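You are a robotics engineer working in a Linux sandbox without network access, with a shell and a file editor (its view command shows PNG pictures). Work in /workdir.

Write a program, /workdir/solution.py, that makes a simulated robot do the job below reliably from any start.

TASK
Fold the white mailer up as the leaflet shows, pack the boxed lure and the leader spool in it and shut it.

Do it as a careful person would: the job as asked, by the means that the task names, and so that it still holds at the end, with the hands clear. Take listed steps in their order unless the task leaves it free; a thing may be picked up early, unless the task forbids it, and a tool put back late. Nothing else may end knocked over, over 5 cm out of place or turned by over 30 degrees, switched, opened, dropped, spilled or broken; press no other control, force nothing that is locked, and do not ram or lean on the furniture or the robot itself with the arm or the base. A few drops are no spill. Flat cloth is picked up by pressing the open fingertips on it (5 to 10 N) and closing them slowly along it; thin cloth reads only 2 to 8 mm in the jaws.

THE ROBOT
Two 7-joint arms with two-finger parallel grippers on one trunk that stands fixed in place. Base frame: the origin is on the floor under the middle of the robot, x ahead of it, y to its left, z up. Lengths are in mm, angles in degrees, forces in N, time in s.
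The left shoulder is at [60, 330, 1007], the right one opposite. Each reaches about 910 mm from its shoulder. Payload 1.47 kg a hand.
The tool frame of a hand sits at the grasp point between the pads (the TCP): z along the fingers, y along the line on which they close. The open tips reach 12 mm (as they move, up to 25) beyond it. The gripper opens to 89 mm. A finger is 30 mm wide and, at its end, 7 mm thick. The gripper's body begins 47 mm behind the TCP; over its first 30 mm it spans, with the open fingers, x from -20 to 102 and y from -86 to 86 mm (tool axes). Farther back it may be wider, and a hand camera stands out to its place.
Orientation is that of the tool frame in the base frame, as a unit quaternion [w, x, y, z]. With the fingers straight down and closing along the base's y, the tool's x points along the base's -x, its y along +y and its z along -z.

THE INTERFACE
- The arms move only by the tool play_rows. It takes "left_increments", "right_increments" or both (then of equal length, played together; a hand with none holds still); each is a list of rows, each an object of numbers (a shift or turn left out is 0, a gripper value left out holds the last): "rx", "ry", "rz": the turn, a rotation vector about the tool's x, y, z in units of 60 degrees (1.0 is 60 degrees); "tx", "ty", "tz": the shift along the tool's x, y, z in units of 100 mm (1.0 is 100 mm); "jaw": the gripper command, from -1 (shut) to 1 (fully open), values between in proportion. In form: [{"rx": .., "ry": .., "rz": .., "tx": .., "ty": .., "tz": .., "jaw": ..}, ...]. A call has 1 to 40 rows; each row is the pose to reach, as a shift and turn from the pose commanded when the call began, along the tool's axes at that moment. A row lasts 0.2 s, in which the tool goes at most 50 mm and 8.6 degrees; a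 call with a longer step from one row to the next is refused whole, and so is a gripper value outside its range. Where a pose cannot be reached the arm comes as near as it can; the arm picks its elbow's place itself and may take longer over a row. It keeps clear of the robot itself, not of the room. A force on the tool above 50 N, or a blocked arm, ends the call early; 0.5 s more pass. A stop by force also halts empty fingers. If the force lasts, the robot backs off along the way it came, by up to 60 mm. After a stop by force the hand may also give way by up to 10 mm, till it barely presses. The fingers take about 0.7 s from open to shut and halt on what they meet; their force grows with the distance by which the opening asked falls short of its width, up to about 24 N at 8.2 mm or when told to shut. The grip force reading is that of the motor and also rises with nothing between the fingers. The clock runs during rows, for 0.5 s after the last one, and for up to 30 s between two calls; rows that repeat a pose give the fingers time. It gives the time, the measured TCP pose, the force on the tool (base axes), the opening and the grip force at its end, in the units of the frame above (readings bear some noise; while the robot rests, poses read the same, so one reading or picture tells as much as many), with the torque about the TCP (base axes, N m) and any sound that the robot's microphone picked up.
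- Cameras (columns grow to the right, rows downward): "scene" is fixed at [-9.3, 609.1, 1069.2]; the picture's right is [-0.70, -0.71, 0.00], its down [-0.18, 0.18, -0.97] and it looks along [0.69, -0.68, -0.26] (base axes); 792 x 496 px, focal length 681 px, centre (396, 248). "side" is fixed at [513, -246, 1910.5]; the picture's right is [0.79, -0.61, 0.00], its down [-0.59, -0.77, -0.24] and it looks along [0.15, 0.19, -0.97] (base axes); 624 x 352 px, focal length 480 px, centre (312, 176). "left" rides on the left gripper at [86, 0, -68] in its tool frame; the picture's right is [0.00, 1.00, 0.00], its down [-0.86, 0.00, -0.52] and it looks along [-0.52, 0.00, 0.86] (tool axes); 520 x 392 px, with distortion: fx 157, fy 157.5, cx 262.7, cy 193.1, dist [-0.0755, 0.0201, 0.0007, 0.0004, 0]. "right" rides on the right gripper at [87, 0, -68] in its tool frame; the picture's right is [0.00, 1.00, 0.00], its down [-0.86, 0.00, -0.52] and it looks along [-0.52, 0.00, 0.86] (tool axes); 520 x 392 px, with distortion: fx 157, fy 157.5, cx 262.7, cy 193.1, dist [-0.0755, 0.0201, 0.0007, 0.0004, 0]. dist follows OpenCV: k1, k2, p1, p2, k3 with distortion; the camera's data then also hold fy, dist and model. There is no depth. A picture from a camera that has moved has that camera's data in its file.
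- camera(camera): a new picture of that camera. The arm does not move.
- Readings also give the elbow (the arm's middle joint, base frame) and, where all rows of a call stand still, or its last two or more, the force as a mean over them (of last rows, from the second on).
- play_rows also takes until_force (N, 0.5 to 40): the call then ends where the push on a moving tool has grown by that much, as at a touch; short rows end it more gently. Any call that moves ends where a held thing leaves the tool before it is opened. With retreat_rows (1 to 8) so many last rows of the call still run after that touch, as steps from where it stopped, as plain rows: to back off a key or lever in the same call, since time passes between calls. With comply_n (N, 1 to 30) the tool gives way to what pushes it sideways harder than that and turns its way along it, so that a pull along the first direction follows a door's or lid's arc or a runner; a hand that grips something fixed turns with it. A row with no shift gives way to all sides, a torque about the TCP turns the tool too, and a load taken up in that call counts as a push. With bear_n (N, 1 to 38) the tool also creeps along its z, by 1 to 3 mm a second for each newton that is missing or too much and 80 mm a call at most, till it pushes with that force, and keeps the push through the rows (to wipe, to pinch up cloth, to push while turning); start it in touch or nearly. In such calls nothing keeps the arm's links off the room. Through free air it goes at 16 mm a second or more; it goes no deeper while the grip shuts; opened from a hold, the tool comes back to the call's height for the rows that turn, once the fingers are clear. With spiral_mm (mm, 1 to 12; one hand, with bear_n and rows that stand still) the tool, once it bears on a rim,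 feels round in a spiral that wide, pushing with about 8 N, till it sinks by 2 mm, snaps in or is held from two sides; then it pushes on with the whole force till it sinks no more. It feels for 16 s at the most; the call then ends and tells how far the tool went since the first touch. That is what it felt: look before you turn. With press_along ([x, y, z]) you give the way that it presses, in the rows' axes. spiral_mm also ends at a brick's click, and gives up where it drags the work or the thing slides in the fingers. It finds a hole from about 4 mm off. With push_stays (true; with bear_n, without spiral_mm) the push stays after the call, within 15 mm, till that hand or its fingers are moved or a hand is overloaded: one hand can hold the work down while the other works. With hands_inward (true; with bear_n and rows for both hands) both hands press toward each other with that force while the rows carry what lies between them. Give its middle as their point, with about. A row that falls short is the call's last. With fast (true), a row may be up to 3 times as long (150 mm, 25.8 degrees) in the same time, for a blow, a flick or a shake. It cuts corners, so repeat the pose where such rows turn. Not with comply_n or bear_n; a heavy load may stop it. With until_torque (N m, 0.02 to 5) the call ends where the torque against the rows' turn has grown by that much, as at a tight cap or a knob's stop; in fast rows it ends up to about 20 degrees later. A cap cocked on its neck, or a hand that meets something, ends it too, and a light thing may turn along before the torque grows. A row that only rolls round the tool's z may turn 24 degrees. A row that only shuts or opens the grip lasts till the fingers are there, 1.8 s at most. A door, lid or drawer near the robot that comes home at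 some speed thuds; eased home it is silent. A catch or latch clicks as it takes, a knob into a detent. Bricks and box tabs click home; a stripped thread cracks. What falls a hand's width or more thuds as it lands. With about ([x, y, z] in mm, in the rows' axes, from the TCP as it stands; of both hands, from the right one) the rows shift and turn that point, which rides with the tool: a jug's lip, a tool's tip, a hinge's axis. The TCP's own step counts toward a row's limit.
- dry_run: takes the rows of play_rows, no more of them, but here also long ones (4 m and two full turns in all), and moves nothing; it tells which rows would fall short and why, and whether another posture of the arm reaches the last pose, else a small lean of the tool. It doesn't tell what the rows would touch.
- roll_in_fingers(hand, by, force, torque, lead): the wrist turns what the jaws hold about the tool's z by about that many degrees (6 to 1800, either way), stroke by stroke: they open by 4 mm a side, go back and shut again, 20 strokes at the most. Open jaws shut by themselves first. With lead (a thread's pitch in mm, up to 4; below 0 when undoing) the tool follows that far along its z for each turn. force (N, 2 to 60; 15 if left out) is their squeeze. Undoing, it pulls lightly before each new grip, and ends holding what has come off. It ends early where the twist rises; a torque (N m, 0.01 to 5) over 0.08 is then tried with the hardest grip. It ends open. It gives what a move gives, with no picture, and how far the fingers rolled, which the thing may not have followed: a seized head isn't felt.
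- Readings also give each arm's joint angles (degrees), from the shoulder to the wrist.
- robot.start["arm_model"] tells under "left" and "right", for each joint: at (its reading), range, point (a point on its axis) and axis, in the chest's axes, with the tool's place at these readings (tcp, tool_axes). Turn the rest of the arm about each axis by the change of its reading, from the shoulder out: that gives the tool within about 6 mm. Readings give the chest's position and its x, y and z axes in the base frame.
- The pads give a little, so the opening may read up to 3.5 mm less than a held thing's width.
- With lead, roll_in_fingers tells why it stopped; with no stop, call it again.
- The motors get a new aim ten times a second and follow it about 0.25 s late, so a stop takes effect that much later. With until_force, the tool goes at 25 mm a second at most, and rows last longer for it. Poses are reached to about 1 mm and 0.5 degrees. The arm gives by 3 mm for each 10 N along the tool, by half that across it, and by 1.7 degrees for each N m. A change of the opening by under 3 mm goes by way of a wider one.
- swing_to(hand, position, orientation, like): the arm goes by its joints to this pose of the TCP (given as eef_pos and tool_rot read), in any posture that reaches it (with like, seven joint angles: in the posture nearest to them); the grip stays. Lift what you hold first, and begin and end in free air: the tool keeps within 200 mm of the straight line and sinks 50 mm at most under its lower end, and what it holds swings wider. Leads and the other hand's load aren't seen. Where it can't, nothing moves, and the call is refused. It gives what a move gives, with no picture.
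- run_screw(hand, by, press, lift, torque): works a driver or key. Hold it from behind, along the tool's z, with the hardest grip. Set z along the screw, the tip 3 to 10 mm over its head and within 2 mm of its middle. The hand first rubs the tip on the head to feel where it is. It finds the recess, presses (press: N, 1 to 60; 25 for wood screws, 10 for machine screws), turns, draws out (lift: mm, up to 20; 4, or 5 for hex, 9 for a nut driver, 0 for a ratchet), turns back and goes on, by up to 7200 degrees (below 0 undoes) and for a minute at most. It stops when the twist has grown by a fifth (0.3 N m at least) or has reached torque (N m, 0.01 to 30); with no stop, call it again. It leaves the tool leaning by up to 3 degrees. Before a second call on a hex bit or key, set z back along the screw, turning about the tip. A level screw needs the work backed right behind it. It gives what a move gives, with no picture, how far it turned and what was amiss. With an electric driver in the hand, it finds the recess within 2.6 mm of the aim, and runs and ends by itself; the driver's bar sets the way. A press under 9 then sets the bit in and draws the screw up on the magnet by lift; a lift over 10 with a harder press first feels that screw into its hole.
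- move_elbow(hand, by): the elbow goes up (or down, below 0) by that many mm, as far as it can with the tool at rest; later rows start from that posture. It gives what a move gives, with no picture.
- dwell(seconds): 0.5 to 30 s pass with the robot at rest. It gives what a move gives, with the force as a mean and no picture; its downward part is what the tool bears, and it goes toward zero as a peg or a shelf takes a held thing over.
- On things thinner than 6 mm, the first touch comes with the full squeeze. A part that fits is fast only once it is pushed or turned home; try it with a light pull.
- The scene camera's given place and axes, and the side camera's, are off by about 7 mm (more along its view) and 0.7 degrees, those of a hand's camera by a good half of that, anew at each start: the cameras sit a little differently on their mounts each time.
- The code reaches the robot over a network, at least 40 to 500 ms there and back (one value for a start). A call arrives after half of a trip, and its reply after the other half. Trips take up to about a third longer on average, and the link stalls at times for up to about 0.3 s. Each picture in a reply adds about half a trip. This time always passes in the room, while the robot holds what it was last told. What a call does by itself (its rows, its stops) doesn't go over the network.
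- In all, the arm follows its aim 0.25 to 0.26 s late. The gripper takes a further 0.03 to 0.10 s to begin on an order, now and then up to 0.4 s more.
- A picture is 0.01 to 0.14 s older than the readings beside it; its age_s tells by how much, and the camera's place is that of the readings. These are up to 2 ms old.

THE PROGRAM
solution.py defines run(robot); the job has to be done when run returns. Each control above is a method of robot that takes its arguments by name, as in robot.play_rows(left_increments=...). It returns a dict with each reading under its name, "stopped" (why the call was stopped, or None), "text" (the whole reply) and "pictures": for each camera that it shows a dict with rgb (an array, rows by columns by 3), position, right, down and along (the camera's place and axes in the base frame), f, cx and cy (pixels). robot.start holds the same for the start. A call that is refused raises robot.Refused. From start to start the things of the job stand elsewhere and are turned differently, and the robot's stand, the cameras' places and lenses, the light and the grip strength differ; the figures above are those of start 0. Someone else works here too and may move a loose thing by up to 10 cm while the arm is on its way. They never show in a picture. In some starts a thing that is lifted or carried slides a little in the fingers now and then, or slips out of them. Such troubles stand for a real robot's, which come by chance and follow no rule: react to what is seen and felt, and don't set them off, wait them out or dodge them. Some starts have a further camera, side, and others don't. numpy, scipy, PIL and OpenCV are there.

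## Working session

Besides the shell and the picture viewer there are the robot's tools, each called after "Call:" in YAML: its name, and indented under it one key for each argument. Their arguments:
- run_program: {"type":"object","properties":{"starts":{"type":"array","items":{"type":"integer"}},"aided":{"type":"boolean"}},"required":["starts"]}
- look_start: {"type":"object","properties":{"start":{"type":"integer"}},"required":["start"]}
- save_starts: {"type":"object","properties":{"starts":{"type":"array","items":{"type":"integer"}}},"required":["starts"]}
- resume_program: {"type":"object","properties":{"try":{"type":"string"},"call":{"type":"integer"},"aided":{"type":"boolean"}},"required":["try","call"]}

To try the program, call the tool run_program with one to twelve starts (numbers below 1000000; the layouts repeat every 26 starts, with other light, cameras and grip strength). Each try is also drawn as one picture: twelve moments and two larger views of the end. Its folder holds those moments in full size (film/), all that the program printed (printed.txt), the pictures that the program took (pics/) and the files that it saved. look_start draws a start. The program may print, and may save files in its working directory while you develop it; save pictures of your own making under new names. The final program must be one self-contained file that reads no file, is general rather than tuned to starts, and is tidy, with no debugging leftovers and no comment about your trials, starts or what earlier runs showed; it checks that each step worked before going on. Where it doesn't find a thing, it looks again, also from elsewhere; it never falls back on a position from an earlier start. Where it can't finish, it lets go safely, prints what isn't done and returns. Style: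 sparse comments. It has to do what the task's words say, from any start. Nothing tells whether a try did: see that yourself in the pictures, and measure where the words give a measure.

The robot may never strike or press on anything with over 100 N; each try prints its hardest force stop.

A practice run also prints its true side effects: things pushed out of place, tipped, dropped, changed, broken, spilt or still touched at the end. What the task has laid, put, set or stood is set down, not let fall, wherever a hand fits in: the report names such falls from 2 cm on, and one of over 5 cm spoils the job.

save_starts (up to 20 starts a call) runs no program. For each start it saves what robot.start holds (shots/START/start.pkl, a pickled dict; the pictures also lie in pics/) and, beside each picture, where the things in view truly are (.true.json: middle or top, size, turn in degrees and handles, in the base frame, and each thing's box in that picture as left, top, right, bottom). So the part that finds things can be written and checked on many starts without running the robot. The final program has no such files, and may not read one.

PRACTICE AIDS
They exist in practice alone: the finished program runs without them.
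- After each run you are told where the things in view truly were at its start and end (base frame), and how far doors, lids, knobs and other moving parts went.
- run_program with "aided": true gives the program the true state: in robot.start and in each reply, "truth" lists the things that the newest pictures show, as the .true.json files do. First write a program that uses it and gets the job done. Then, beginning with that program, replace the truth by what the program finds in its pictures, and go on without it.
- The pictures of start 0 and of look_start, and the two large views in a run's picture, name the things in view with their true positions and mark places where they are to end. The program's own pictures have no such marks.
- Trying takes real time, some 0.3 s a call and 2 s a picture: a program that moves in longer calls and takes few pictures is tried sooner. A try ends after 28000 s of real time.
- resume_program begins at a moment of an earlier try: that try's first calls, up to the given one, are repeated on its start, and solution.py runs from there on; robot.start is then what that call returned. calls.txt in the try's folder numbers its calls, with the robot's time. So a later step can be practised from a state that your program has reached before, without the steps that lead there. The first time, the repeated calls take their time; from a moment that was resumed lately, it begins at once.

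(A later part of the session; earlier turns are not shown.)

Call:
run_program:
  starts: [110,113,116,128,111,115,129,121]
  aided: true

```text
start 110: the program ran to its end; ended at 619 s after 270 calls; force stops 0; side effects: none; picture: runs/056_start110/film.png
truly, at the start (base frame, mm): white mailer middle [580.0, 48.0, 741.0], turned -107.0 degrees; boxed lure middle [741.0, 325.0, 749.0], turned -150.0 degrees; white mailer inside top [583.0, 46.0, 743.0], turned -107.0 degrees; leader spool middle [647.0, -311.0, 748.0], turned 83.0 degrees; white mailer right inner wall middle [522.0, -135.0, 741.0], turned to 0.0 degrees (shut 90.0, open 0.0); white mailer right wall top middle [532.0, -103.0, 741.0], turned to 0.0 degrees (shut 90.0, open 0.0); white mailer right front ear middle [461.0, -37.0, 741.0], turned to -0.0 degrees (shut 90.0, open 0.0); white mailer right outer wall middle [542.0, -71.0, 741.0], turned to -0.0 degrees (shut 90.0, open 0.0); white mailer right back ear middle [629.0, -90.0, 741.0], turned to 0.0 degrees (shut 90.0, open 0.0); white mailer front wall middle [494.0, 74.0, 741.0], turned to 0.0 degrees (shut 90.0, open 0.0); white mailer right lid wing middle [718.0, -106.0, 741.0], turned to 0.0 degrees (shut 90.0, open 0.0); white mailer back wall middle [665.0, 21.0, 741.0], turned to -0.0 degrees (shut 90.0, open 0.0)
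truly, at the end (base frame, mm): white mailer middle [543.0, 10.0, 741.0], turned -90.0 degrees; boxed lure middle [576.0, 9.0, 752.0], turned -90.0 degrees; white mailer inside top [547.0, 10.0, 743.0], turned -90.0 degrees; leader spool middle [521.0, 10.0, 751.0], turned 122.0 degrees; white mailer left wall top middle [542.0, 100.0, 803.0], turned to 80.9 degrees (shut 90.0, open 0.0); white mailer left lid wing middle [543.0, 87.0, 778.0], turned to 101.5 degrees (shut 90.0, open 0.0); white mailer left inner wall middle [542.0, 96.0, 774.0], turned to 98.3 degrees (shut 90.0, open 0.0); white mailer left outer wall middle [542.0, 103.0, 772.0], turned to 89.6 degrees (shut 90.0, open 0.0); white mailer lid middle [543.0, 10.0, 800.0], turned to 91.0 degrees (shut 90.0, open 0.0); white mailer tuck flap middle [486.0, 9.0, 771.0], turned to 88.5 degrees (shut 90.0, open 0.0); white mailer front wall middle [483.0, 9.0, 772.0], turned to 89.1 degrees (shut 90.0, open 0.0); white mailer back wall middle [601.0, 10.0, 772.0], turned to 91.3 degrees (shut 90.0, open 0.0); white mailer right wall top middle [543.0, -81.0, 803.0], turned to 81.2 degrees (shut 90.0, open 0.0); white mailer right lid wing middle [543.0, -67.0, 778.0], turned to 103.0 degrees (shut 90.0, open 0.0); white mailer right inner wall middle [543.0, -77.0, 774.0], turned to 98.0 degrees (shut 90.0, open 0.0); white mailer right outer wall middle [543.0, -84.0, 772.0], turned to 89.6 degrees (shut 90.0, open 0.0)
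truly, parts that move: white mailer right inner wall turns from 90 (shut) to 0 (open) degrees: 0 at the start, 0 to 100.2 on the way, 98 at the end; white mailer right wall top turns from 90 (shut) to 0 (open) degrees: 0 at the start, -0.7 to 95.3 on the way, 81.2 at the end; white mailer right front ear turns from 90 (shut) to 0 (open) degrees: -0 at the start, -14.8 to 150.3 on the way, 89.5 at the end; white mailer right outer wall turns from 90 (shut) to 0 (open) degrees: -0 at the start, -0 to 90.4 on the way, 89.6 at the end; white mailer right back ear turns from 90 (shut) to 0 (open) degrees: 0 at the start, -74.4 to 143.1 on the way, 89.5 at the end; white mailer front wall turns from 90 (shut) to 0 (open) degrees: 0 at the start, 0 to 142 on the way, 89.1 at the end; white mailer right lid wing turns from 90 (shut) to 0 (open) degrees: 0 at the start, 0 to 172 on the way, 103 at the end; white mailer back wall turns from 90 (shut) to 0 (open) degrees: -0 at the start, -0 to 161.3 on the way, 91.3 at the end

start 113: the program ran to its end; ended at 710 s after 278 calls; force stops 0; side effects: none; picture: runs/056_start113/film.png
truly, at the start (base frame, mm): white mailer middle [535.0, -35.0, 741.0], turned -82.0 degrees; boxed lure middle [816.0, 393.0, 749.0], turned 71.0 degrees; white mailer inside top [539.0, -34.0, 743.0], turned -82.0 degrees; leader spool middle [712.0, -311.0, 748.0], turned 57.0 degrees; white mailer right front ear middle [464.0, -162.0, 741.0], turned to -0.0 degrees (shut 90.0, open 0.0); white mailer right outer wall middle [553.0, -158.0, 741.0], turned to -0.0 degrees (shut 90.0, open 0.0); white mailer front wall middle [447.0, -47.0, 741.0], turned to 0.0 degrees (shut 90.0, open 0.0); white mailer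 right wall top middle [558.0, -191.0, 741.0], turned to 0.0 degrees (shut 90.0, open 0.0); white mailer right inner wall middle [562.0, -224.0, 741.0], turned to 0.0 degrees (shut 90.0, open 0.0); white mailer right back ear middle [639.0, -137.0, 741.0], turned to 0.0 degrees (shut 90.0, open 0.0); white mailer left front ear middle [432.0, 68.0, 741.0], turned to -0.0 degrees (shut 90.0, open 0.0); white mailer back wall middle [624.0, -22.0, 741.0], turned to -0.0 degrees (shut 90.0, open 0.0); white mailer left outer wall middle [518.0, 88.0, 741.0], turned to -0.0 degrees (shut 90.0, open 0.0); white mailer right lid wing middle [727.0, -113.0, 741.0], turned to 0.0 degrees (shut 90.0, open 0.0); white mailer left wall top middle [513.0, 122.0, 741.0], turned to 0.0 degrees (shut 90.0, open 0.0); white mailer left back ear middle [606.0, 93.0, 741.0], turned to 0.0 degrees (shut 90.0, open 0.0)
truly, at the end (base frame, mm): white mailer middle [544.0, 9.0, 741.0], turned -91.0 degrees; boxed lure middle [577.0, 8.0, 752.0], turned 88.0 degrees; white mailer inside top [548.0, 9.0, 743.0], turned -91.0 degrees; white mailer left wall top middle [546.0, 99.0, 803.0], turned to 80.1 degrees (shut 90.0, open 0.0); white mailer left lid wing middle [546.0, 86.0, 778.0], turned to 103.0 degrees (shut 90.0, open 0.0); white mailer left inner wall middle [546.0, 95.0, 774.0], turned to 99.1 degrees (shut 90.0, open 0.0); white mailer left outer wall middle [546.0, 102.0, 772.0], turned to 89.6 degrees (shut 90.0, open 0.0); white mailer lid middle [545.0, 9.0, 800.0], turned to 91.0 degrees (shut 90.0, open 0.0); white mailer tuck flap middle [488.0, 10.0, 771.0], turned to 88.5 degrees (shut 90.0, open 0.0); white mailer front wall middle [485.0, 10.0, 772.0], turned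 to 89.1 degrees (shut 90.0, open 0.0); white mailer back wall middle [603.0, 8.0, 772.0], turned to 91.3 degrees (shut 90.0, open 0.0); white mailer right wall top middle [543.0, -81.0, 803.0], turned to 81.2 degrees (shut 90.0, open 0.0); white mailer right lid wing middle [544.0, -68.0, 778.0], turned to 103.0 degrees (shut 90.0, open 0.0); white mailer right inner wall middle [543.0, -78.0, 774.0], turned to 98.1 degrees (shut 90.0, open 0.0); white mailer right outer wall middle [543.0, -85.0, 772.0], turned to 89.6 degrees (shut 90.0, open 0.0)
truly, parts that move: white mailer right front ear turns from 90 (shut) to 0 (open) degrees: -0 at the start, -14.2 to 150.3 on the way, 89.5 at the end; white mailer right outer wall turns from 90 (shut) to 0 (open) degrees: -0 at the start, -1.9 to 90.4 on the way, 89.6 at the end; white mailer front wall turns from 90 (shut) to 0 (open) degrees: 0 at the start, 0 to 141.7 on the way, 89.1 at the end; white mailer right wall top turns from 90 (shut) to 0 (open) degrees: 0 at the start, -0.8 to 95 on the way, 81.2 at the end; white mailer right inner wall turns from 90 (shut) to 0 (open) degrees: 0 at the start, -0.8 to 102.9 on the way, 98.1 at the end; white mailer right back ear turns from 90 (shut) to 0 (open) degrees: 0 at the start, -78.3 to 140.8 on the way, 89.5 at the end; white mailer left front ear turns from 90 (shut) to 0 (open) degrees: -0 at the start, -14.2 to 146.7 on the way, 90 at the end; white mailer back wall turns from 90 (shut) to 0 (open) degrees: -0 at the start, -0 to 162.4 on the way, 91.3 at the end

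start 116: the program ran to its end; ended at 646 s after 298 calls; force stops 0; side effects: none; picture: runs/056_start116/film.png
truly, at the start (base frame, mm): white mailer middle [570.0, 113.0, 741.0], turned -86.0 degrees; boxed lure middle [769.0, 363.0, 749.0], turned 66.0 degrees; white mailer inside top [574.0, 113.0, 743.0], turned -86.0 degrees; leader spool middle [783.0, -180.0, 748.0], turned 110.0 degrees
truly, at the end (base frame, mm): white mailer middle [538.0, 8.0, 741.0], turned -90.0 degrees; boxed lure middle [571.0, 7.0, 752.0], turned 90.0 degrees; white mailer inside top [542.0, 8.0, 743.0], turned -90.0 degrees; leader spool middle [517.0, 6.0, 751.0], turned 152.0 degrees; white mailer left lid wing middle [535.0, 85.0, 819.0], turned to 102.9 degrees (shut 90.0, open 0.0); white mailer left wall top middle [538.0, 98.0, 803.0], turned to 81.1 degrees (shut 90.0, open 0.0); white mailer lid middle [549.0, 8.0, 836.0], turned to 52.7 degrees (shut 90.0, open 0.0); white mailer tuck flap middle [476.0, 8.0, 865.0], turned to 45.8 degrees (shut 90.0, open 0.0); white mailer left inner wall middle [538.0, 95.0, 774.0], turned to 98.1 degrees (shut 90.0, open 0.0); white mailer left outer wall middle [538.0, 102.0, 772.0], turned to 89.9 degrees (shut 90.0, open 0.0); white mailer front wall middle [479.0, 8.0, 772.0], turned to 90.2 degrees (shut 90.0, open 0.0); white mailer back wall middle [596.0, 8.0, 772.0], turned to 91.3 degrees (shut 90.0, open 0.0); white mailer right lid wing middle [535.0, -69.0, 819.0], turned to 101.7 degrees (shut 90.0, open 0.0); white mailer right wall top middle [538.0, -82.0, 803.0], turned to 80.7 degrees (shut 90.0, open 0.0); white mailer right inner wall middle [538.0, -78.0, 774.0], turned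 to 98.6 degrees (shut 90.0, open 0.0); white mailer right front ear middle [505.0, -82.0, 771.0], turned to 89.5 degrees (shut 90.0, open 0.0)
truly, parts that move: white mailer left front ear turns from 90 (shut) to 0 (open) degrees: -0 at the start, -16.2 to 144.5 on the way, 90 at the end; white mailer left outer wall turns from 90 (shut) to 0 (open) degrees: -0 at the start, -0.1 to 90.4 on the way, 89.9 at the end; white mailer left wall top turns from 90 (shut) to 0 (open) degrees: 0 at the start, 0 to 91.8 on the way, 81.1 at the end; white mailer left inner wall turns from 90 (shut) to 0 (open) degrees: 0 at the start, 0 to 108.5 on the way, 98.1 at the end; white mailer front wall turns from 90 (shut) to 0 (open) degrees: 0 at the start, 0 to 142.5 on the way, 90.2 at the end; white mailer left back ear turns from 90 (shut) to 0 (open) degrees: 0 at the start, -75.5 to 144.1 on the way, 90 at the end; white mailer back wall turns from 90 (shut) to 0 (open) degrees: -0 at the start, -0 to 161.6 on the way, 91.3 at the end; white mailer right front ear turns from 90 (shut) to 0 (open) degrees: -0 at the start, -16.2 to 147.9 on the way, 89.5 at the end

start 128: the program ran to its end; ended at 728 s after 283 calls; force stops 0; side effects: none; picture: runs/056_start128/film.png
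truly, at the start (base frame, mm): white mailer middle [595.0, 76.0, 741.0], turned -110.0 degrees; boxed lure middle [843.0, 330.0, 749.0], turned -83.0 degrees; white mailer inside top [599.0, 75.0, 743.0], turned -110.0 degrees; leader spool middle [661.0, -278.0, 748.0], turned 81.0 degrees; white mailer right inner wall middle [529.0, -103.0, 741.0], turned to 0.0 degrees (shut 90.0, open 0.0); white mailer right wall top middle [541.0, -72.0, 741.0], turned to 0.0 degrees (shut 90.0, open 0.0); white mailer right front ear middle [472.0, -3.0, 741.0], turned to -0.0 degrees (shut 90.0, open 0.0); white mailer right outer wall middle [552.0, -40.0, 741.0], turned to -0.0 degrees (shut 90.0, open 0.0); white mailer right back ear middle [638.0, -63.0, 741.0], turned to 0.0 degrees (shut 90.0, open 0.0); white mailer front wall middle [511.0, 107.0, 741.0], turned to 0.0 degrees (shut 90.0, open 0.0); white mailer left front ear middle [552.0, 215.0, 741.0], turned to -0.0 degrees (shut 90.0, open 0.0); white mailer right lid wing middle [726.0, -83.0, 741.0], turned to 0.0 degrees (shut 90.0, open 0.0); white mailer back wall middle [679.0, 45.0, 741.0], turned to -0.0 degrees (shut 90.0, open 0.0); white mailer left outer wall middle [637.0, 192.0, 741.0], turned to -0.0 degrees (shut 90.0, open 0.0); white mailer left wall top middle [649.0, 224.0, 741.0], turned to 0.0 degrees (shut 90.0, open 0.0); white mailer left inner wall middle [661.0, 256.0, 741.0], turned to 0.0 degrees (shut 90.0, open 0.0)
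truly, at the end (base frame, mm): white mailer middle [540.0, 10.0, 741.0], turned -90.0 degrees; boxed lure middle [570.0, 10.0, 752.0], turned -92.0 degrees; white mailer inside top [544.0, 10.0, 743.0], turned -90.0 degrees; white mailer left wall top middle [540.0, 100.0, 803.0], turned to 81.4 degrees (shut 90.0, open 0.0); white mailer left lid wing middle [540.0, 88.0, 778.0], turned to 101.9 degrees (shut 90.0, open 0.0); white mailer left inner wall middle [540.0, 97.0, 774.0], turned to 97.8 degrees (shut 90.0, open 0.0); white mailer left outer wall middle [540.0, 104.0, 772.0], turned to 89.6 degrees (shut 90.0, open 0.0); white mailer lid middle [540.0, 10.0, 800.0], turned to 91.0 degrees (shut 90.0, open 0.0); white mailer tuck flap middle [483.0, 11.0, 771.0], turned to 88.5 degrees (shut 90.0, open 0.0); white mailer front wall middle [480.0, 11.0, 772.0], turned to 89.1 degrees (shut 90.0, open 0.0); white mailer back wall middle [598.0, 10.0, 772.0], turned to 91.3 degrees (shut 90.0, open 0.0); white mailer right wall top middle [539.0, -80.0, 803.0], turned to 81.3 degrees (shut 90.0, open 0.0); white mailer right lid wing middle [539.0, -67.0, 778.0], turned to 102.0 degrees (shut 90.0, open 0.0); white mailer right inner wall middle [539.0, -76.0, 774.0], turned to 97.9 degrees (shut 90.0, open 0.0); white mailer right outer wall middle [539.0, -83.0, 772.0], turned to 89.6 degrees (shut 90.0, open 0.0)
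truly, parts that move: white mailer right inner wall turns from 90 (shut) to 0 (open) degrees: 0 at the start, 0 to 107.1 on the way, 97.9 at the end; white mailer right wall top turns from 90 (shut) to 0 (open) degrees: 0 at the start, -0.7 to 96.8 on the way, 81.3 at the end; white mailer right front ear turns from 90 (shut) to 0 (open) degrees: -0 at the start, -13 to 149.6 on the way, 89.5 at the end; white mailer right outer wall turns from 90 (shut) to 0 (open) degrees: -0 at the start, -0 to 90.3 on the way, 89.6 at the end; white mailer right back ear turns from 90 (shut) to 0 (open) degrees: 0 at the start, -74.8 to 144 on the way, 89.5 at the end; white mailer front wall turns from 90 (shut) to 0 (open) degrees: 0 at the start, 0 to 141.1 on the way, 89.1 at the end; white mailer left front ear turns from 90 (shut) to 0 (open) degrees: -0 at the start, -13 to 145.3 on the way, 90 at the end; white mailer right lid wing turns from 90 (shut) to 0 (open) degrees: 0 at the start, 0 to 172 on the way, 102 at the end

start 111: the program ran to its end; ended at 106 s after 51 calls; force stops 0; side effects: mailer is still touched; picture: runs/056_start111/film.png
truly, at the start (base frame, mm): white mailer middle [570.0, 0.0, 741.0], turned -69.0 degrees; boxed lure middle [686.0, 269.0, 749.0], turned 107.0 degrees; white mailer inside top [573.0, 2.0, 743.0], turned -69.0 degrees; leader spool middle [769.0, -155.0, 748.0], turned -3.0 degrees; white mailer right front ear middle [529.0, -140.0, 741.0], turned to -0.0 degrees (shut 90.0, open 0.0); white mailer front wall middle [486.0, -32.0, 741.0], turned to 0.0 degrees (shut 90.0, open 0.0); white mailer right outer wall middle [614.0, -116.0, 741.0], turned to -0.0 degrees (shut 90.0, open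 0.0); white mailer right wall top middle [626.0, -147.0, 741.0], turned to 0.0 degrees (shut 90.0, open 0.0); white mailer right inner wall middle [638.0, -178.0, 741.0], turned to 0.0 degrees (shut 90.0, open 0.0); white mailer left front ear middle [446.0, 77.0, 741.0], turned to -0.0 degrees (shut 90.0, open 0.0); white mailer right back ear middle [694.0, -77.0, 741.0], turned to 0.0 degrees (shut 90.0, open 0.0); white mailer left outer wall middle [525.0, 116.0, 741.0], turned to -0.0 degrees (shut 90.0, open 0.0); white mailer back wall middle [653.0, 32.0, 741.0], turned to -0.0 degrees (shut 90.0, open 0.0)
truly, at the end (base frame, mm): white mailer middle [509.0, 10.0, 741.0], turned -88.0 degrees; boxed lure middle [686.0, 269.0, 749.0], turned 107.0 degrees; white mailer inside top [513.0, 10.0, 743.0], turned -88.0 degrees; leader spool middle [769.0, -155.0, 748.0], turned -3.0 degrees; white mailer back wall middle [599.0, 14.0, 742.0], turned to 1.3 degrees (shut 90.0, open 0.0); white mailer right outer wall middle [514.0, -114.0, 742.0], turned to 0.1 degrees (shut 90.0, open 0.0); white mailer right back ear middle [602.0, -102.0, 742.0], turned to 0.1 degrees (shut 90.0, open 0.0); white mailer front wall middle [442.0, 7.0, 771.0], turned to 74.3 degrees (shut 90.0, open 0.0); white mailer right front ear middle [446.0, -109.0, 769.0], turned to -2.4 degrees (shut 90.0, open 0.0); white mailer right wall top middle [516.0, -147.0, 742.0], turned to 0.1 degrees (shut 90.0, open 0.0); white mailer right inner wall middle [517.0, -181.0, 742.0], turned to 0.0 degrees (shut 90.0, open 0.0); white mailer lid middle [686.0, 18.0, 743.0], turned to -1.6 degrees (shut 90.0, open 0.0); white mailer left back ear middle [592.0, 130.0, 742.0], turned to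 0.1 degrees (shut 90.0, open 0.0); white mailer right lid wing middle [692.0, -86.0, 743.0], turned to -0.0 degrees (shut 90.0, open 0.0); white mailer left outer wall middle [504.0, 134.0, 742.0], turned to 0.0 degrees (shut 90.0, open 0.0); white mailer left lid wing middle [683.0, 122.0, 743.0], turned to -0.0 degrees (shut 90.0, open 0.0)
truly, parts that move: white mailer right front ear turns from 90 (shut) to 0 (open) degrees: -0 at the start, -15.9 to 0.1 on the way, -2.4 at the end; white mailer front wall turns from 90 (shut) to 0 (open) degrees: 0 at the start, 0 to 142.4 on the way, 74.3 at the end; white mailer right outer wall turns from 90 (shut) to 0 (open) degrees: -0 at the start, -0 to 0.6 on the way, 0.1 at the end; white mailer right wall top turns from 90 (shut) to 0 (open) degrees: 0 at the start, 0 to 0.1 on the way, 0.1 at the end; white mailer right inner wall turns from 90 (shut) to 0 (open) degrees: 0 at the start, 0 to 0 on the way, 0 at the end; white mailer left front ear turns from 90 (shut) to 0 (open) degrees: -0 at the start, -15.9 to -0 on the way, -2.4 at the end; white mailer right back ear turns from 90 (shut) to 0 (open) degrees: 0 at the start, 0 to 0.1 on the way, 0.1 at the end; white mailer left outer wall turns from 90 (shut) to 0 (open) degrees: -0 at the start, -0 to 0.1 on the way, 0 at the end

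start 115: the program ran to its end; ended at 656 s after 290 calls; force stops 0; side effects: none; picture: runs/056_start115/film.png
truly, at the start (base frame, mm): white mailer middle [568.0, -96.0, 741.0], turned -79.0 degrees; boxed lure middle [791.0, 186.0, 749.0], turned 18.0 degrees; white mailer inside top [572.0, -95.0, 743.0], turned -79.0 degrees; leader spool middle [750.0, -429.0, 748.0], turned 114.0 degrees
truly, at the end (base frame, mm): white mailer middle [544.0, 11.0, 741.0], turned -91.0 degrees; boxed lure middle [576.0, 11.0, 752.0], turned 90.0 degrees; white mailer inside top [548.0, 11.0, 743.0], turned -91.0 degrees; leader spool middle [521.0, 11.0, 751.0], turned 153.0 degrees; white mailer left wall top middle [545.0, 101.0, 803.0], turned to 80.4 degrees (shut 90.0, open 0.0); white mailer left lid wing middle [545.0, 88.0, 778.0], turned to 102.9 degrees (shut 90.0, open 0.0); white mailer left inner wall middle [545.0, 97.0, 774.0], turned to 98.8 degrees (shut 90.0, open 0.0); white mailer left outer wall middle [545.0, 104.0, 772.0], turned to 89.6 degrees (shut 90.0, open 0.0); white mailer lid middle [545.0, 11.0, 800.0], turned to 91.0 degrees (shut 90.0, open 0.0); white mailer tuck flap middle [488.0, 11.0, 771.0], turned to 88.5 degrees (shut 90.0, open 0.0); white mailer front wall middle [485.0, 11.0, 772.0], turned to 89.1 degrees (shut 90.0, open 0.0); white mailer back wall middle [603.0, 10.0, 772.0], turned to 91.3 degrees (shut 90.0, open 0.0); white mailer right wall top middle [544.0, -80.0, 803.0], turned to 80.8 degrees (shut 90.0, open 0.0); white mailer right lid wing middle [544.0, -66.0, 778.0], turned to 102.9 degrees (shut 90.0, open 0.0); white mailer right inner wall middle [544.0, -76.0, 774.0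], turned to 98.5 degrees (shut 90.0, open 0.0); white mailer right outer wall middle [543.0, -83.0, 772.0], turned to 89.6 degrees (shut 90.0, open 0.0)
truly, parts that move: white mailer left inner wall turns from 90 (shut) to 0 (open) degrees: 0 at the start, -0.7 to 108.9 on the way, 98.8 at the end; white mailer left wall top turns from 90 (shut) to 0 (open) degrees: 0 at the start, 0 to 92 on the way, 80.4 at the end; white mailer left outer wall turns from 90 (shut) to 0 (open) degrees: -0 at the start, -0 to 90.4 on the way, 89.6 at the end; white mailer left front ear turns from 90 (shut) to 0 (open) degrees: -0 at the start, -16 to 145 on the way, 89.8 at the end; white mailer left back ear turns from 90 (shut) to 0 (open) degrees: 0 at the start, -75.5 to 143.9 on the way, 89.8 at the end; white mailer left lid wing turns from 90 (shut) to 0 (open) degrees: 0 at the start, -0.9 to 172 on the way, 102.9 at the end; white mailer front wall turns from 90 (shut) to 0 (open) degrees: 0 at the start, 0 to 142.4 on the way, 89.1 at the end; white mailer back wall turns from 90 (shut) to 0 (open) degrees: -0 at the start, -0 to 161.6 on the way, 91.3 at the end

start 129: the program ran to its end; ended at 651 s after 269 calls; force stops 0; side effects: none; picture: runs/056_start129/film.png
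truly, at the start (base frame, mm): white mailer middle [579.0, 94.0, 741.0], turned -79.0 degrees; boxed lure middle [688.0, 445.0, 749.0], turned -16.0 degrees; white mailer inside top [582.0, 95.0, 743.0], turned -79.0 degrees; leader spool middle [667.0, -256.0, 748.0], turned 63.0 degrees; white mailer right inner wall middle [615.0, -93.0, 741.0], turned to 0.0 degrees (shut 90.0, open 0.0); white mailer right wall top middle [609.0, -61.0, 741.0], turned to 0.0 degrees (shut 90.0, open 0.0); white mailer right outer wall middle [602.0, -28.0, 741.0], turned to -0.0 degrees (shut 90.0, open 0.0); white mailer right front ear middle [514.0, -37.0, 741.0], turned to -0.0 degrees (shut 90.0, open 0.0); white mailer right back ear middle [687.0, -3.0, 741.0], turned to 0.0 degrees (shut 90.0, open 0.0); white mailer right lid wing middle [774.0, 26.0, 741.0], turned to 0.0 degrees (shut 90.0, open 0.0); white mailer front wall middle [491.0, 77.0, 741.0], turned to 0.0 degrees (shut 90.0, open 0.0); white mailer back wall middle [667.0, 111.0, 741.0], turned to -0.0 degrees (shut 90.0, open 0.0); white mailer lid middle [753.0, 128.0, 741.0], turned to -0.0 degrees (shut 90.0, open 0.0)
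truly, at the end (base frame, mm): white mailer middle [541.0, 12.0, 741.0], turned -90.0 degrees; boxed lure middle [574.0, 12.0, 752.0], turned 90.0 degrees; white mailer inside top [545.0, 12.0, 743.0], turned -90.0 degrees; white mailer left wall top middle [541.0, 102.0, 803.0], turned to 80.5 degrees (shut 90.0, open 0.0); white mailer left lid wing middle [541.0, 89.0, 778.0], turned to 103.0 degrees (shut 90.0, open 0.0); white mailer left inner wall middle [541.0, 99.0, 774.0], turned to 98.8 degrees (shut 90.0, open 0.0); white mailer left outer wall middle [541.0, 106.0, 772.0], turned to 89.6 degrees (shut 90.0, open 0.0); white mailer lid middle [541.0, 12.0, 800.0], turned to 91.0 degrees (shut 90.0, open 0.0); white mailer tuck flap middle [485.0, 12.0, 771.0], turned to 88.5 degrees (shut 90.0, open 0.0); white mailer front wall middle [482.0, 12.0, 772.0], turned to 89.1 degrees (shut 90.0, open 0.0); white mailer back wall middle [599.0, 12.0, 772.0], turned to 91.3 degrees (shut 90.0, open 0.0); white mailer right wall top middle [541.0, -78.0, 803.0], turned to 81.4 degrees (shut 90.0, open 0.0); white mailer right lid wing middle [541.0, -65.0, 778.0], turned to 101.9 degrees (shut 90.0, open 0.0); white mailer right inner wall middle [541.0, -74.0, 774.0], turned to 97.9 degrees (shut 90.0, open 0.0); white mailer right outer wall middle [541.0, -81.0, 772.0], turned to 89.6 degrees (shut 90.0, open 0.0)
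truly, parts that move: white mailer right inner wall turns from 90 (shut) to 0 (open) degrees: 0 at the start, 0 to 108.6 on the way, 97.9 at the end; white mailer right wall top turns from 90 (shut) to 0 (open) degrees: 0 at the start, -0.7 to 98.3 on the way, 81.4 at the end; white mailer right outer wall turns from 90 (shut) to 0 (open) degrees: -0 at the start, -0 to 90.4 on the way, 89.6 at the end; white mailer right front ear turns from 90 (shut) to 0 (open) degrees: -0 at the start, -16 to 147.2 on the way, 89.5 at the end; white mailer right back ear turns from 90 (shut) to 0 (open) degrees: 0 at the start, -75.5 to 143.3 on the way, 89.5 at the end; white mailer right lid wing turns from 90 (shut) to 0 (open) degrees: 0 at the start, 0 to 172 on the way, 101.9 at the end; white mailer front wall turns from 90 (shut) to 0 (open) degrees: 0 at the start, 0 to 142.4 on the way, 89.1 at the end; white mailer back wall turns from 90 (shut) to 0 (open) degrees: -0 at the start, -0 to 161.6 on the way, 91.3 at the end

start 121: the program ran to its end; ended at 636 s after 275 calls; force stops 0; side effects: none; picture: runs/056_start121/film.png
truly, at the start (base frame, mm): white mailer middle [583.0, -17.0, 741.0], turned -93.0 degrees; boxed lure middle [781.0, 210.0, 749.0], turned -99.0 degrees; white mailer inside top [587.0, -17.0, 743.0], turned -93.0 degrees; leader spool middle [683.0, -345.0, 748.0], turned 49.0 degrees; white mailer left front ear middle [502.0, 104.0, 741.0], turned to -0.0 degrees (shut 90.0, open 0.0); white mailer left inner wall middle [594.0, 174.0, 741.0], turned to 0.0 degrees (shut 90.0, open 0.0); white mailer left wall top middle [593.0, 140.0, 741.0], turned to 0.0 degrees (shut 90.0, open 0.0); white mailer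 left outer wall middle [591.0, 107.0, 741.0], turned to -0.0 degrees (shut 90.0, open 0.0); white mailer front wall middle [494.0, -12.0, 741.0], turned to 0.0 degrees (shut 90.0, open 0.0); white mailer left back ear middle [678.0, 94.0, 741.0], turned to 0.0 degrees (shut 90.0, open 0.0); white mailer right front ear middle [489.0, -128.0, 741.0], turned to -0.0 degrees (shut 90.0, open 0.0); white mailer back wall middle [673.0, -22.0, 741.0], turned to -0.0 degrees (shut 90.0, open 0.0)
truly, at the end (base frame, mm): white mailer middle [544.0, 13.0, 741.0], turned -89.0 degrees; boxed lure middle [576.0, 11.0, 752.0], turned -91.0 degrees; white mailer inside top [548.0, 13.0, 743.0], turned -89.0 degrees; leader spool middle [523.0, 12.0, 751.0], turned 89.0 degrees; white mailer left wall top middle [543.0, 103.0, 803.0], turned to 80.1 degrees (shut 90.0, open 0.0); white mailer left lid wing middle [543.0, 90.0, 778.0], turned to 102.9 degrees (shut 90.0, open 0.0); white mailer left inner wall middle [543.0, 99.0, 774.0], turned to 99.1 degrees (shut 90.0, open 0.0); white mailer left outer wall middle [542.0, 106.0, 772.0], turned to 89.6 degrees (shut 90.0, open 0.0); white mailer lid middle [544.0, 13.0, 800.0], turned to 91.0 degrees (shut 90.0, open 0.0); white mailer tuck flap middle [487.0, 12.0, 771.0], turned to 88.5 degrees (shut 90.0, open 0.0); white mailer front wall middle [484.0, 12.0, 772.0], turned to 89.1 degrees (shut 90.0, open 0.0); white mailer back wall middle [602.0, 14.0, 772.0], turned to 91.3 degrees (shut 90.0, open 0.0); white mailer right wall top middle [545.0, -77.0, 803.0], turned to 80.5 degrees (shut 90.0, open 0.0); white mailer right lid wing middle [545.0, -64.0, 778.0], turned to 102.9 degrees (shut 90.0, open 0.0);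 white mailer right inner wall middle [545.0, -74.0, 774.0], turned to 98.7 degrees (shut 90.0, open 0.0); white mailer right outer wall middle [545.0, -81.0, 772.0], turned to 89.6 degrees (shut 90.0, open 0.0)
truly, parts that move: white mailer left front ear turns from 90 (shut) to 0 (open) degrees: -0 at the start, -16.1 to 151.7 on the way, 89.7 at the end; white mailer left inner wall turns from 90 (shut) to 0 (open) degrees: 0 at the start, -0.1 to 106.9 on the way, 99.1 at the end; white mailer left wall top turns from 90 (shut) to 0 (open) degrees: 0 at the start, 0 to 93 on the way, 80.1 at the end; white mailer left outer wall turns from 90 (shut) to 0 (open) degrees: -0 at the start, -0 to 90.4 on the way, 89.6 at the end; white mailer front wall turns from 90 (shut) to 0 (open) degrees: 0 at the start, 0 to 142.4 on the way, 89.1 at the end; white mailer left back ear turns from 90 (shut) to 0 (open) degrees: 0 at the start, -75.3 to 141.9 on the way, 89.7 at the end; white mailer right front ear turns from 90 (shut) to 0 (open) degrees: -0 at the start, -16.1 to 150.1 on the way, 89.5 at the end; white mailer back wall turns from 90 (shut) to 0 (open) degrees: -0 at the start, -0 to 161.6 on the way, 91.3 at the end
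```

```bash
cd /workdir; ls; ls dev; ls runs | tail -5; W=150 /workdir/lg 30 116; W=150 /workdir/lg 30 111
```

```text
__pycache__
dev
lg
pics
runs
shots
solution.py
start0
summ.py
core.py
dbg.py
e1.py
e2.py
e3.py
e4.py
e5.py
e6.py
e7.py
e8.py
fold.py
fold_old.py
fold_v10.py
fold_v11.py
fold_v2.py
fold_v3.py
fold_v4.py
fold_v5.py
fold_v6.py
fold_v7.py
fold_v8.py
fold_v9.py
kin.py
lib0.py
mk
mock.py
model.py
pack.py
r1.py
r2.py
r3.py
r4.py
r5.py
shut.py
shut_v2.py
shut_v3.py
shut_v4.py
shut_v5.py
vis0.py
056_start115
056_start116
056_start121
056_start128
056_start129
== runs/056_start116
[250] pinch F: rF[-2.5 -0.6 11. ] w3
   err [-0.  -0.8 -0.4]
[253] T pinch: lF[0.6 0.5 0.2] w3 rF[-0.6 -0.2  9.6] w3 L=3
[254] T bent: lF[-1.1  1.2  3.7] w3 rF[0.3 0.2 9.1] w3 L=-3 T=102
[255] T rel:
[257] W [ 42. 118.]: lF[1.9 0.2 0.2] w59 rF[-1.1 -1.1  9. ] w3 B=91 lw=15 ri=99 M[542, 12, 743, 1, 1]
[258] W [20. 95.]: lF[ 1.2  2.4 -0. ] w60 rF[-0.3 -0.7  9.3] w3 F=91 lw=64
[259] W [30. 66.]: lF[-0.5  2.1  0.1] w56 rF[ 0.7 -0.6  9.4] w3 lw=124 L=0 M[544, 11, 742, 0, 1]
[260] W [62. 44.]: lF[-2.3  0.8  0.1] w9 rF[ 0.4 -0.5  8.8] w3 lw=172 T=52
[261] W flat: lF[-2.6  0.7  0.1] w9 rF[ 1.4 -0.2  7.9] w3
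[262] W rel: B=86 lw=103 L=-1
   err [-1.9 -3.   0.5]
[269] steady: lF[-4.   5.1 18.2] w72 tip[-4.7 86.6 65.6] F=90
   err [-1.9  0.2 -0.7]
[277] tuck (0, 70, 43): rF[ 0.1 -0.1  1.4] w60 lF[-3.8  4.5 18.1] w72 L=5 T=70
[278] tuck (2, 90, 41): rF[ 0.1 -0.2  2.2] w60 lF[-3.4  4.3 18. ] w72 L=8 T=87
[279] tuck (4, 112, 38): rF[ 0.  -0.7  3.2] w60 lF[-3.2  4.3 17.9] w72 T=105
[280] lid 25: rF[-0.2  1.1  2.9] w40 lF[-2.9  4.  18. ] w72 L=29
[281] lid 45: rF[-1.6 -0.5  4.6] w44 lF[-3.   4.2 17.6] w72 L=48 T=102
[282] lid 60: rF[-2.8 -1.   3. ] w51 lF[-2.8  4.1 17.7] w72 L=63 T=99
[283] lid 69: rF[-4.5 -3.  11.7] w56 lF[-2.4  3.8 16.9] w72 L=66 T=96
[284] lid 78: rF[-6.3 -2.4 12.2] w65 lF[-2.3  4.  17. ] w72 L=73 T=87
[285] tuck rel: rF[ 1.4 -0.6  1.8] w89 B=90 T=58
[286] lid 93: rF[ 3.4 -2.4  8.5] w89 lF[-2.5  4.1 16.9] w71 L=86 T=47 M[544, 9, 741, 1, 0]
[288] lid pressed: rF[ 2.7 -1.2  9.4] w89 T=46
[290] lid rel: L=53 M[538, 8, 741, 0, 0]
[294] end:
[296] end:
   err [-0.8 -0.3  0. ]
   err [-0.6 -0.3 -1. ]
== runs/056_start111
[8] slid: lF[ 0.4 -1.   6.3] w0 rF[ 2.  -1.2  5.4] w0 M[530, 1, 741, 10, 0]
   err [ 0.5 -0.2  0.5]
[10] squared:
[13] slid: lF[ 0.5 -1.4  4.5] w0 rF[ 2.3 -1.7  5.2] w0 M[512, 10, 741, 3, 0]
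   err [ 0.4 -1.1 -0.1]
[15] squared:
[18] slid: lF[-1.8  1.9  6.8] w0 rF[ 2.4 -0.2  4.4] w0 M[509, 10, 741, 2, 0]
   err [ 0.8 -0.  -0.1]
[20] squared:
   err [ 0.4  0.3 -0. ]
[37] hold: rF[-3.8 -2.  20.1] w52
[39] F up: lF[-3.5  1.8 -2. ] w0 F=38 B=3 M[512, 12, 744, 1, 3]
[40] F flip: lF[-6.3  1.   9.6] w0 rfe=-16 F=142 lfe=-16 B=0 M[513, 12, 741, 0, 0]
[41] F rel: rfe=-2 F=74 lfe=-2
   err [ 0.7 -1.3 -1.3]
[46] B push: lF[8.4 4.8 0.1] w72 M[510, 11, 741, 2, 0]
[47] B twist: lF[4.4 2.4 0.1] w71 B=4 L=4
[48] B up: lF[-0.4 -0.2  0.2] w70 B=1 L=-2
FAILED back=1.3
```

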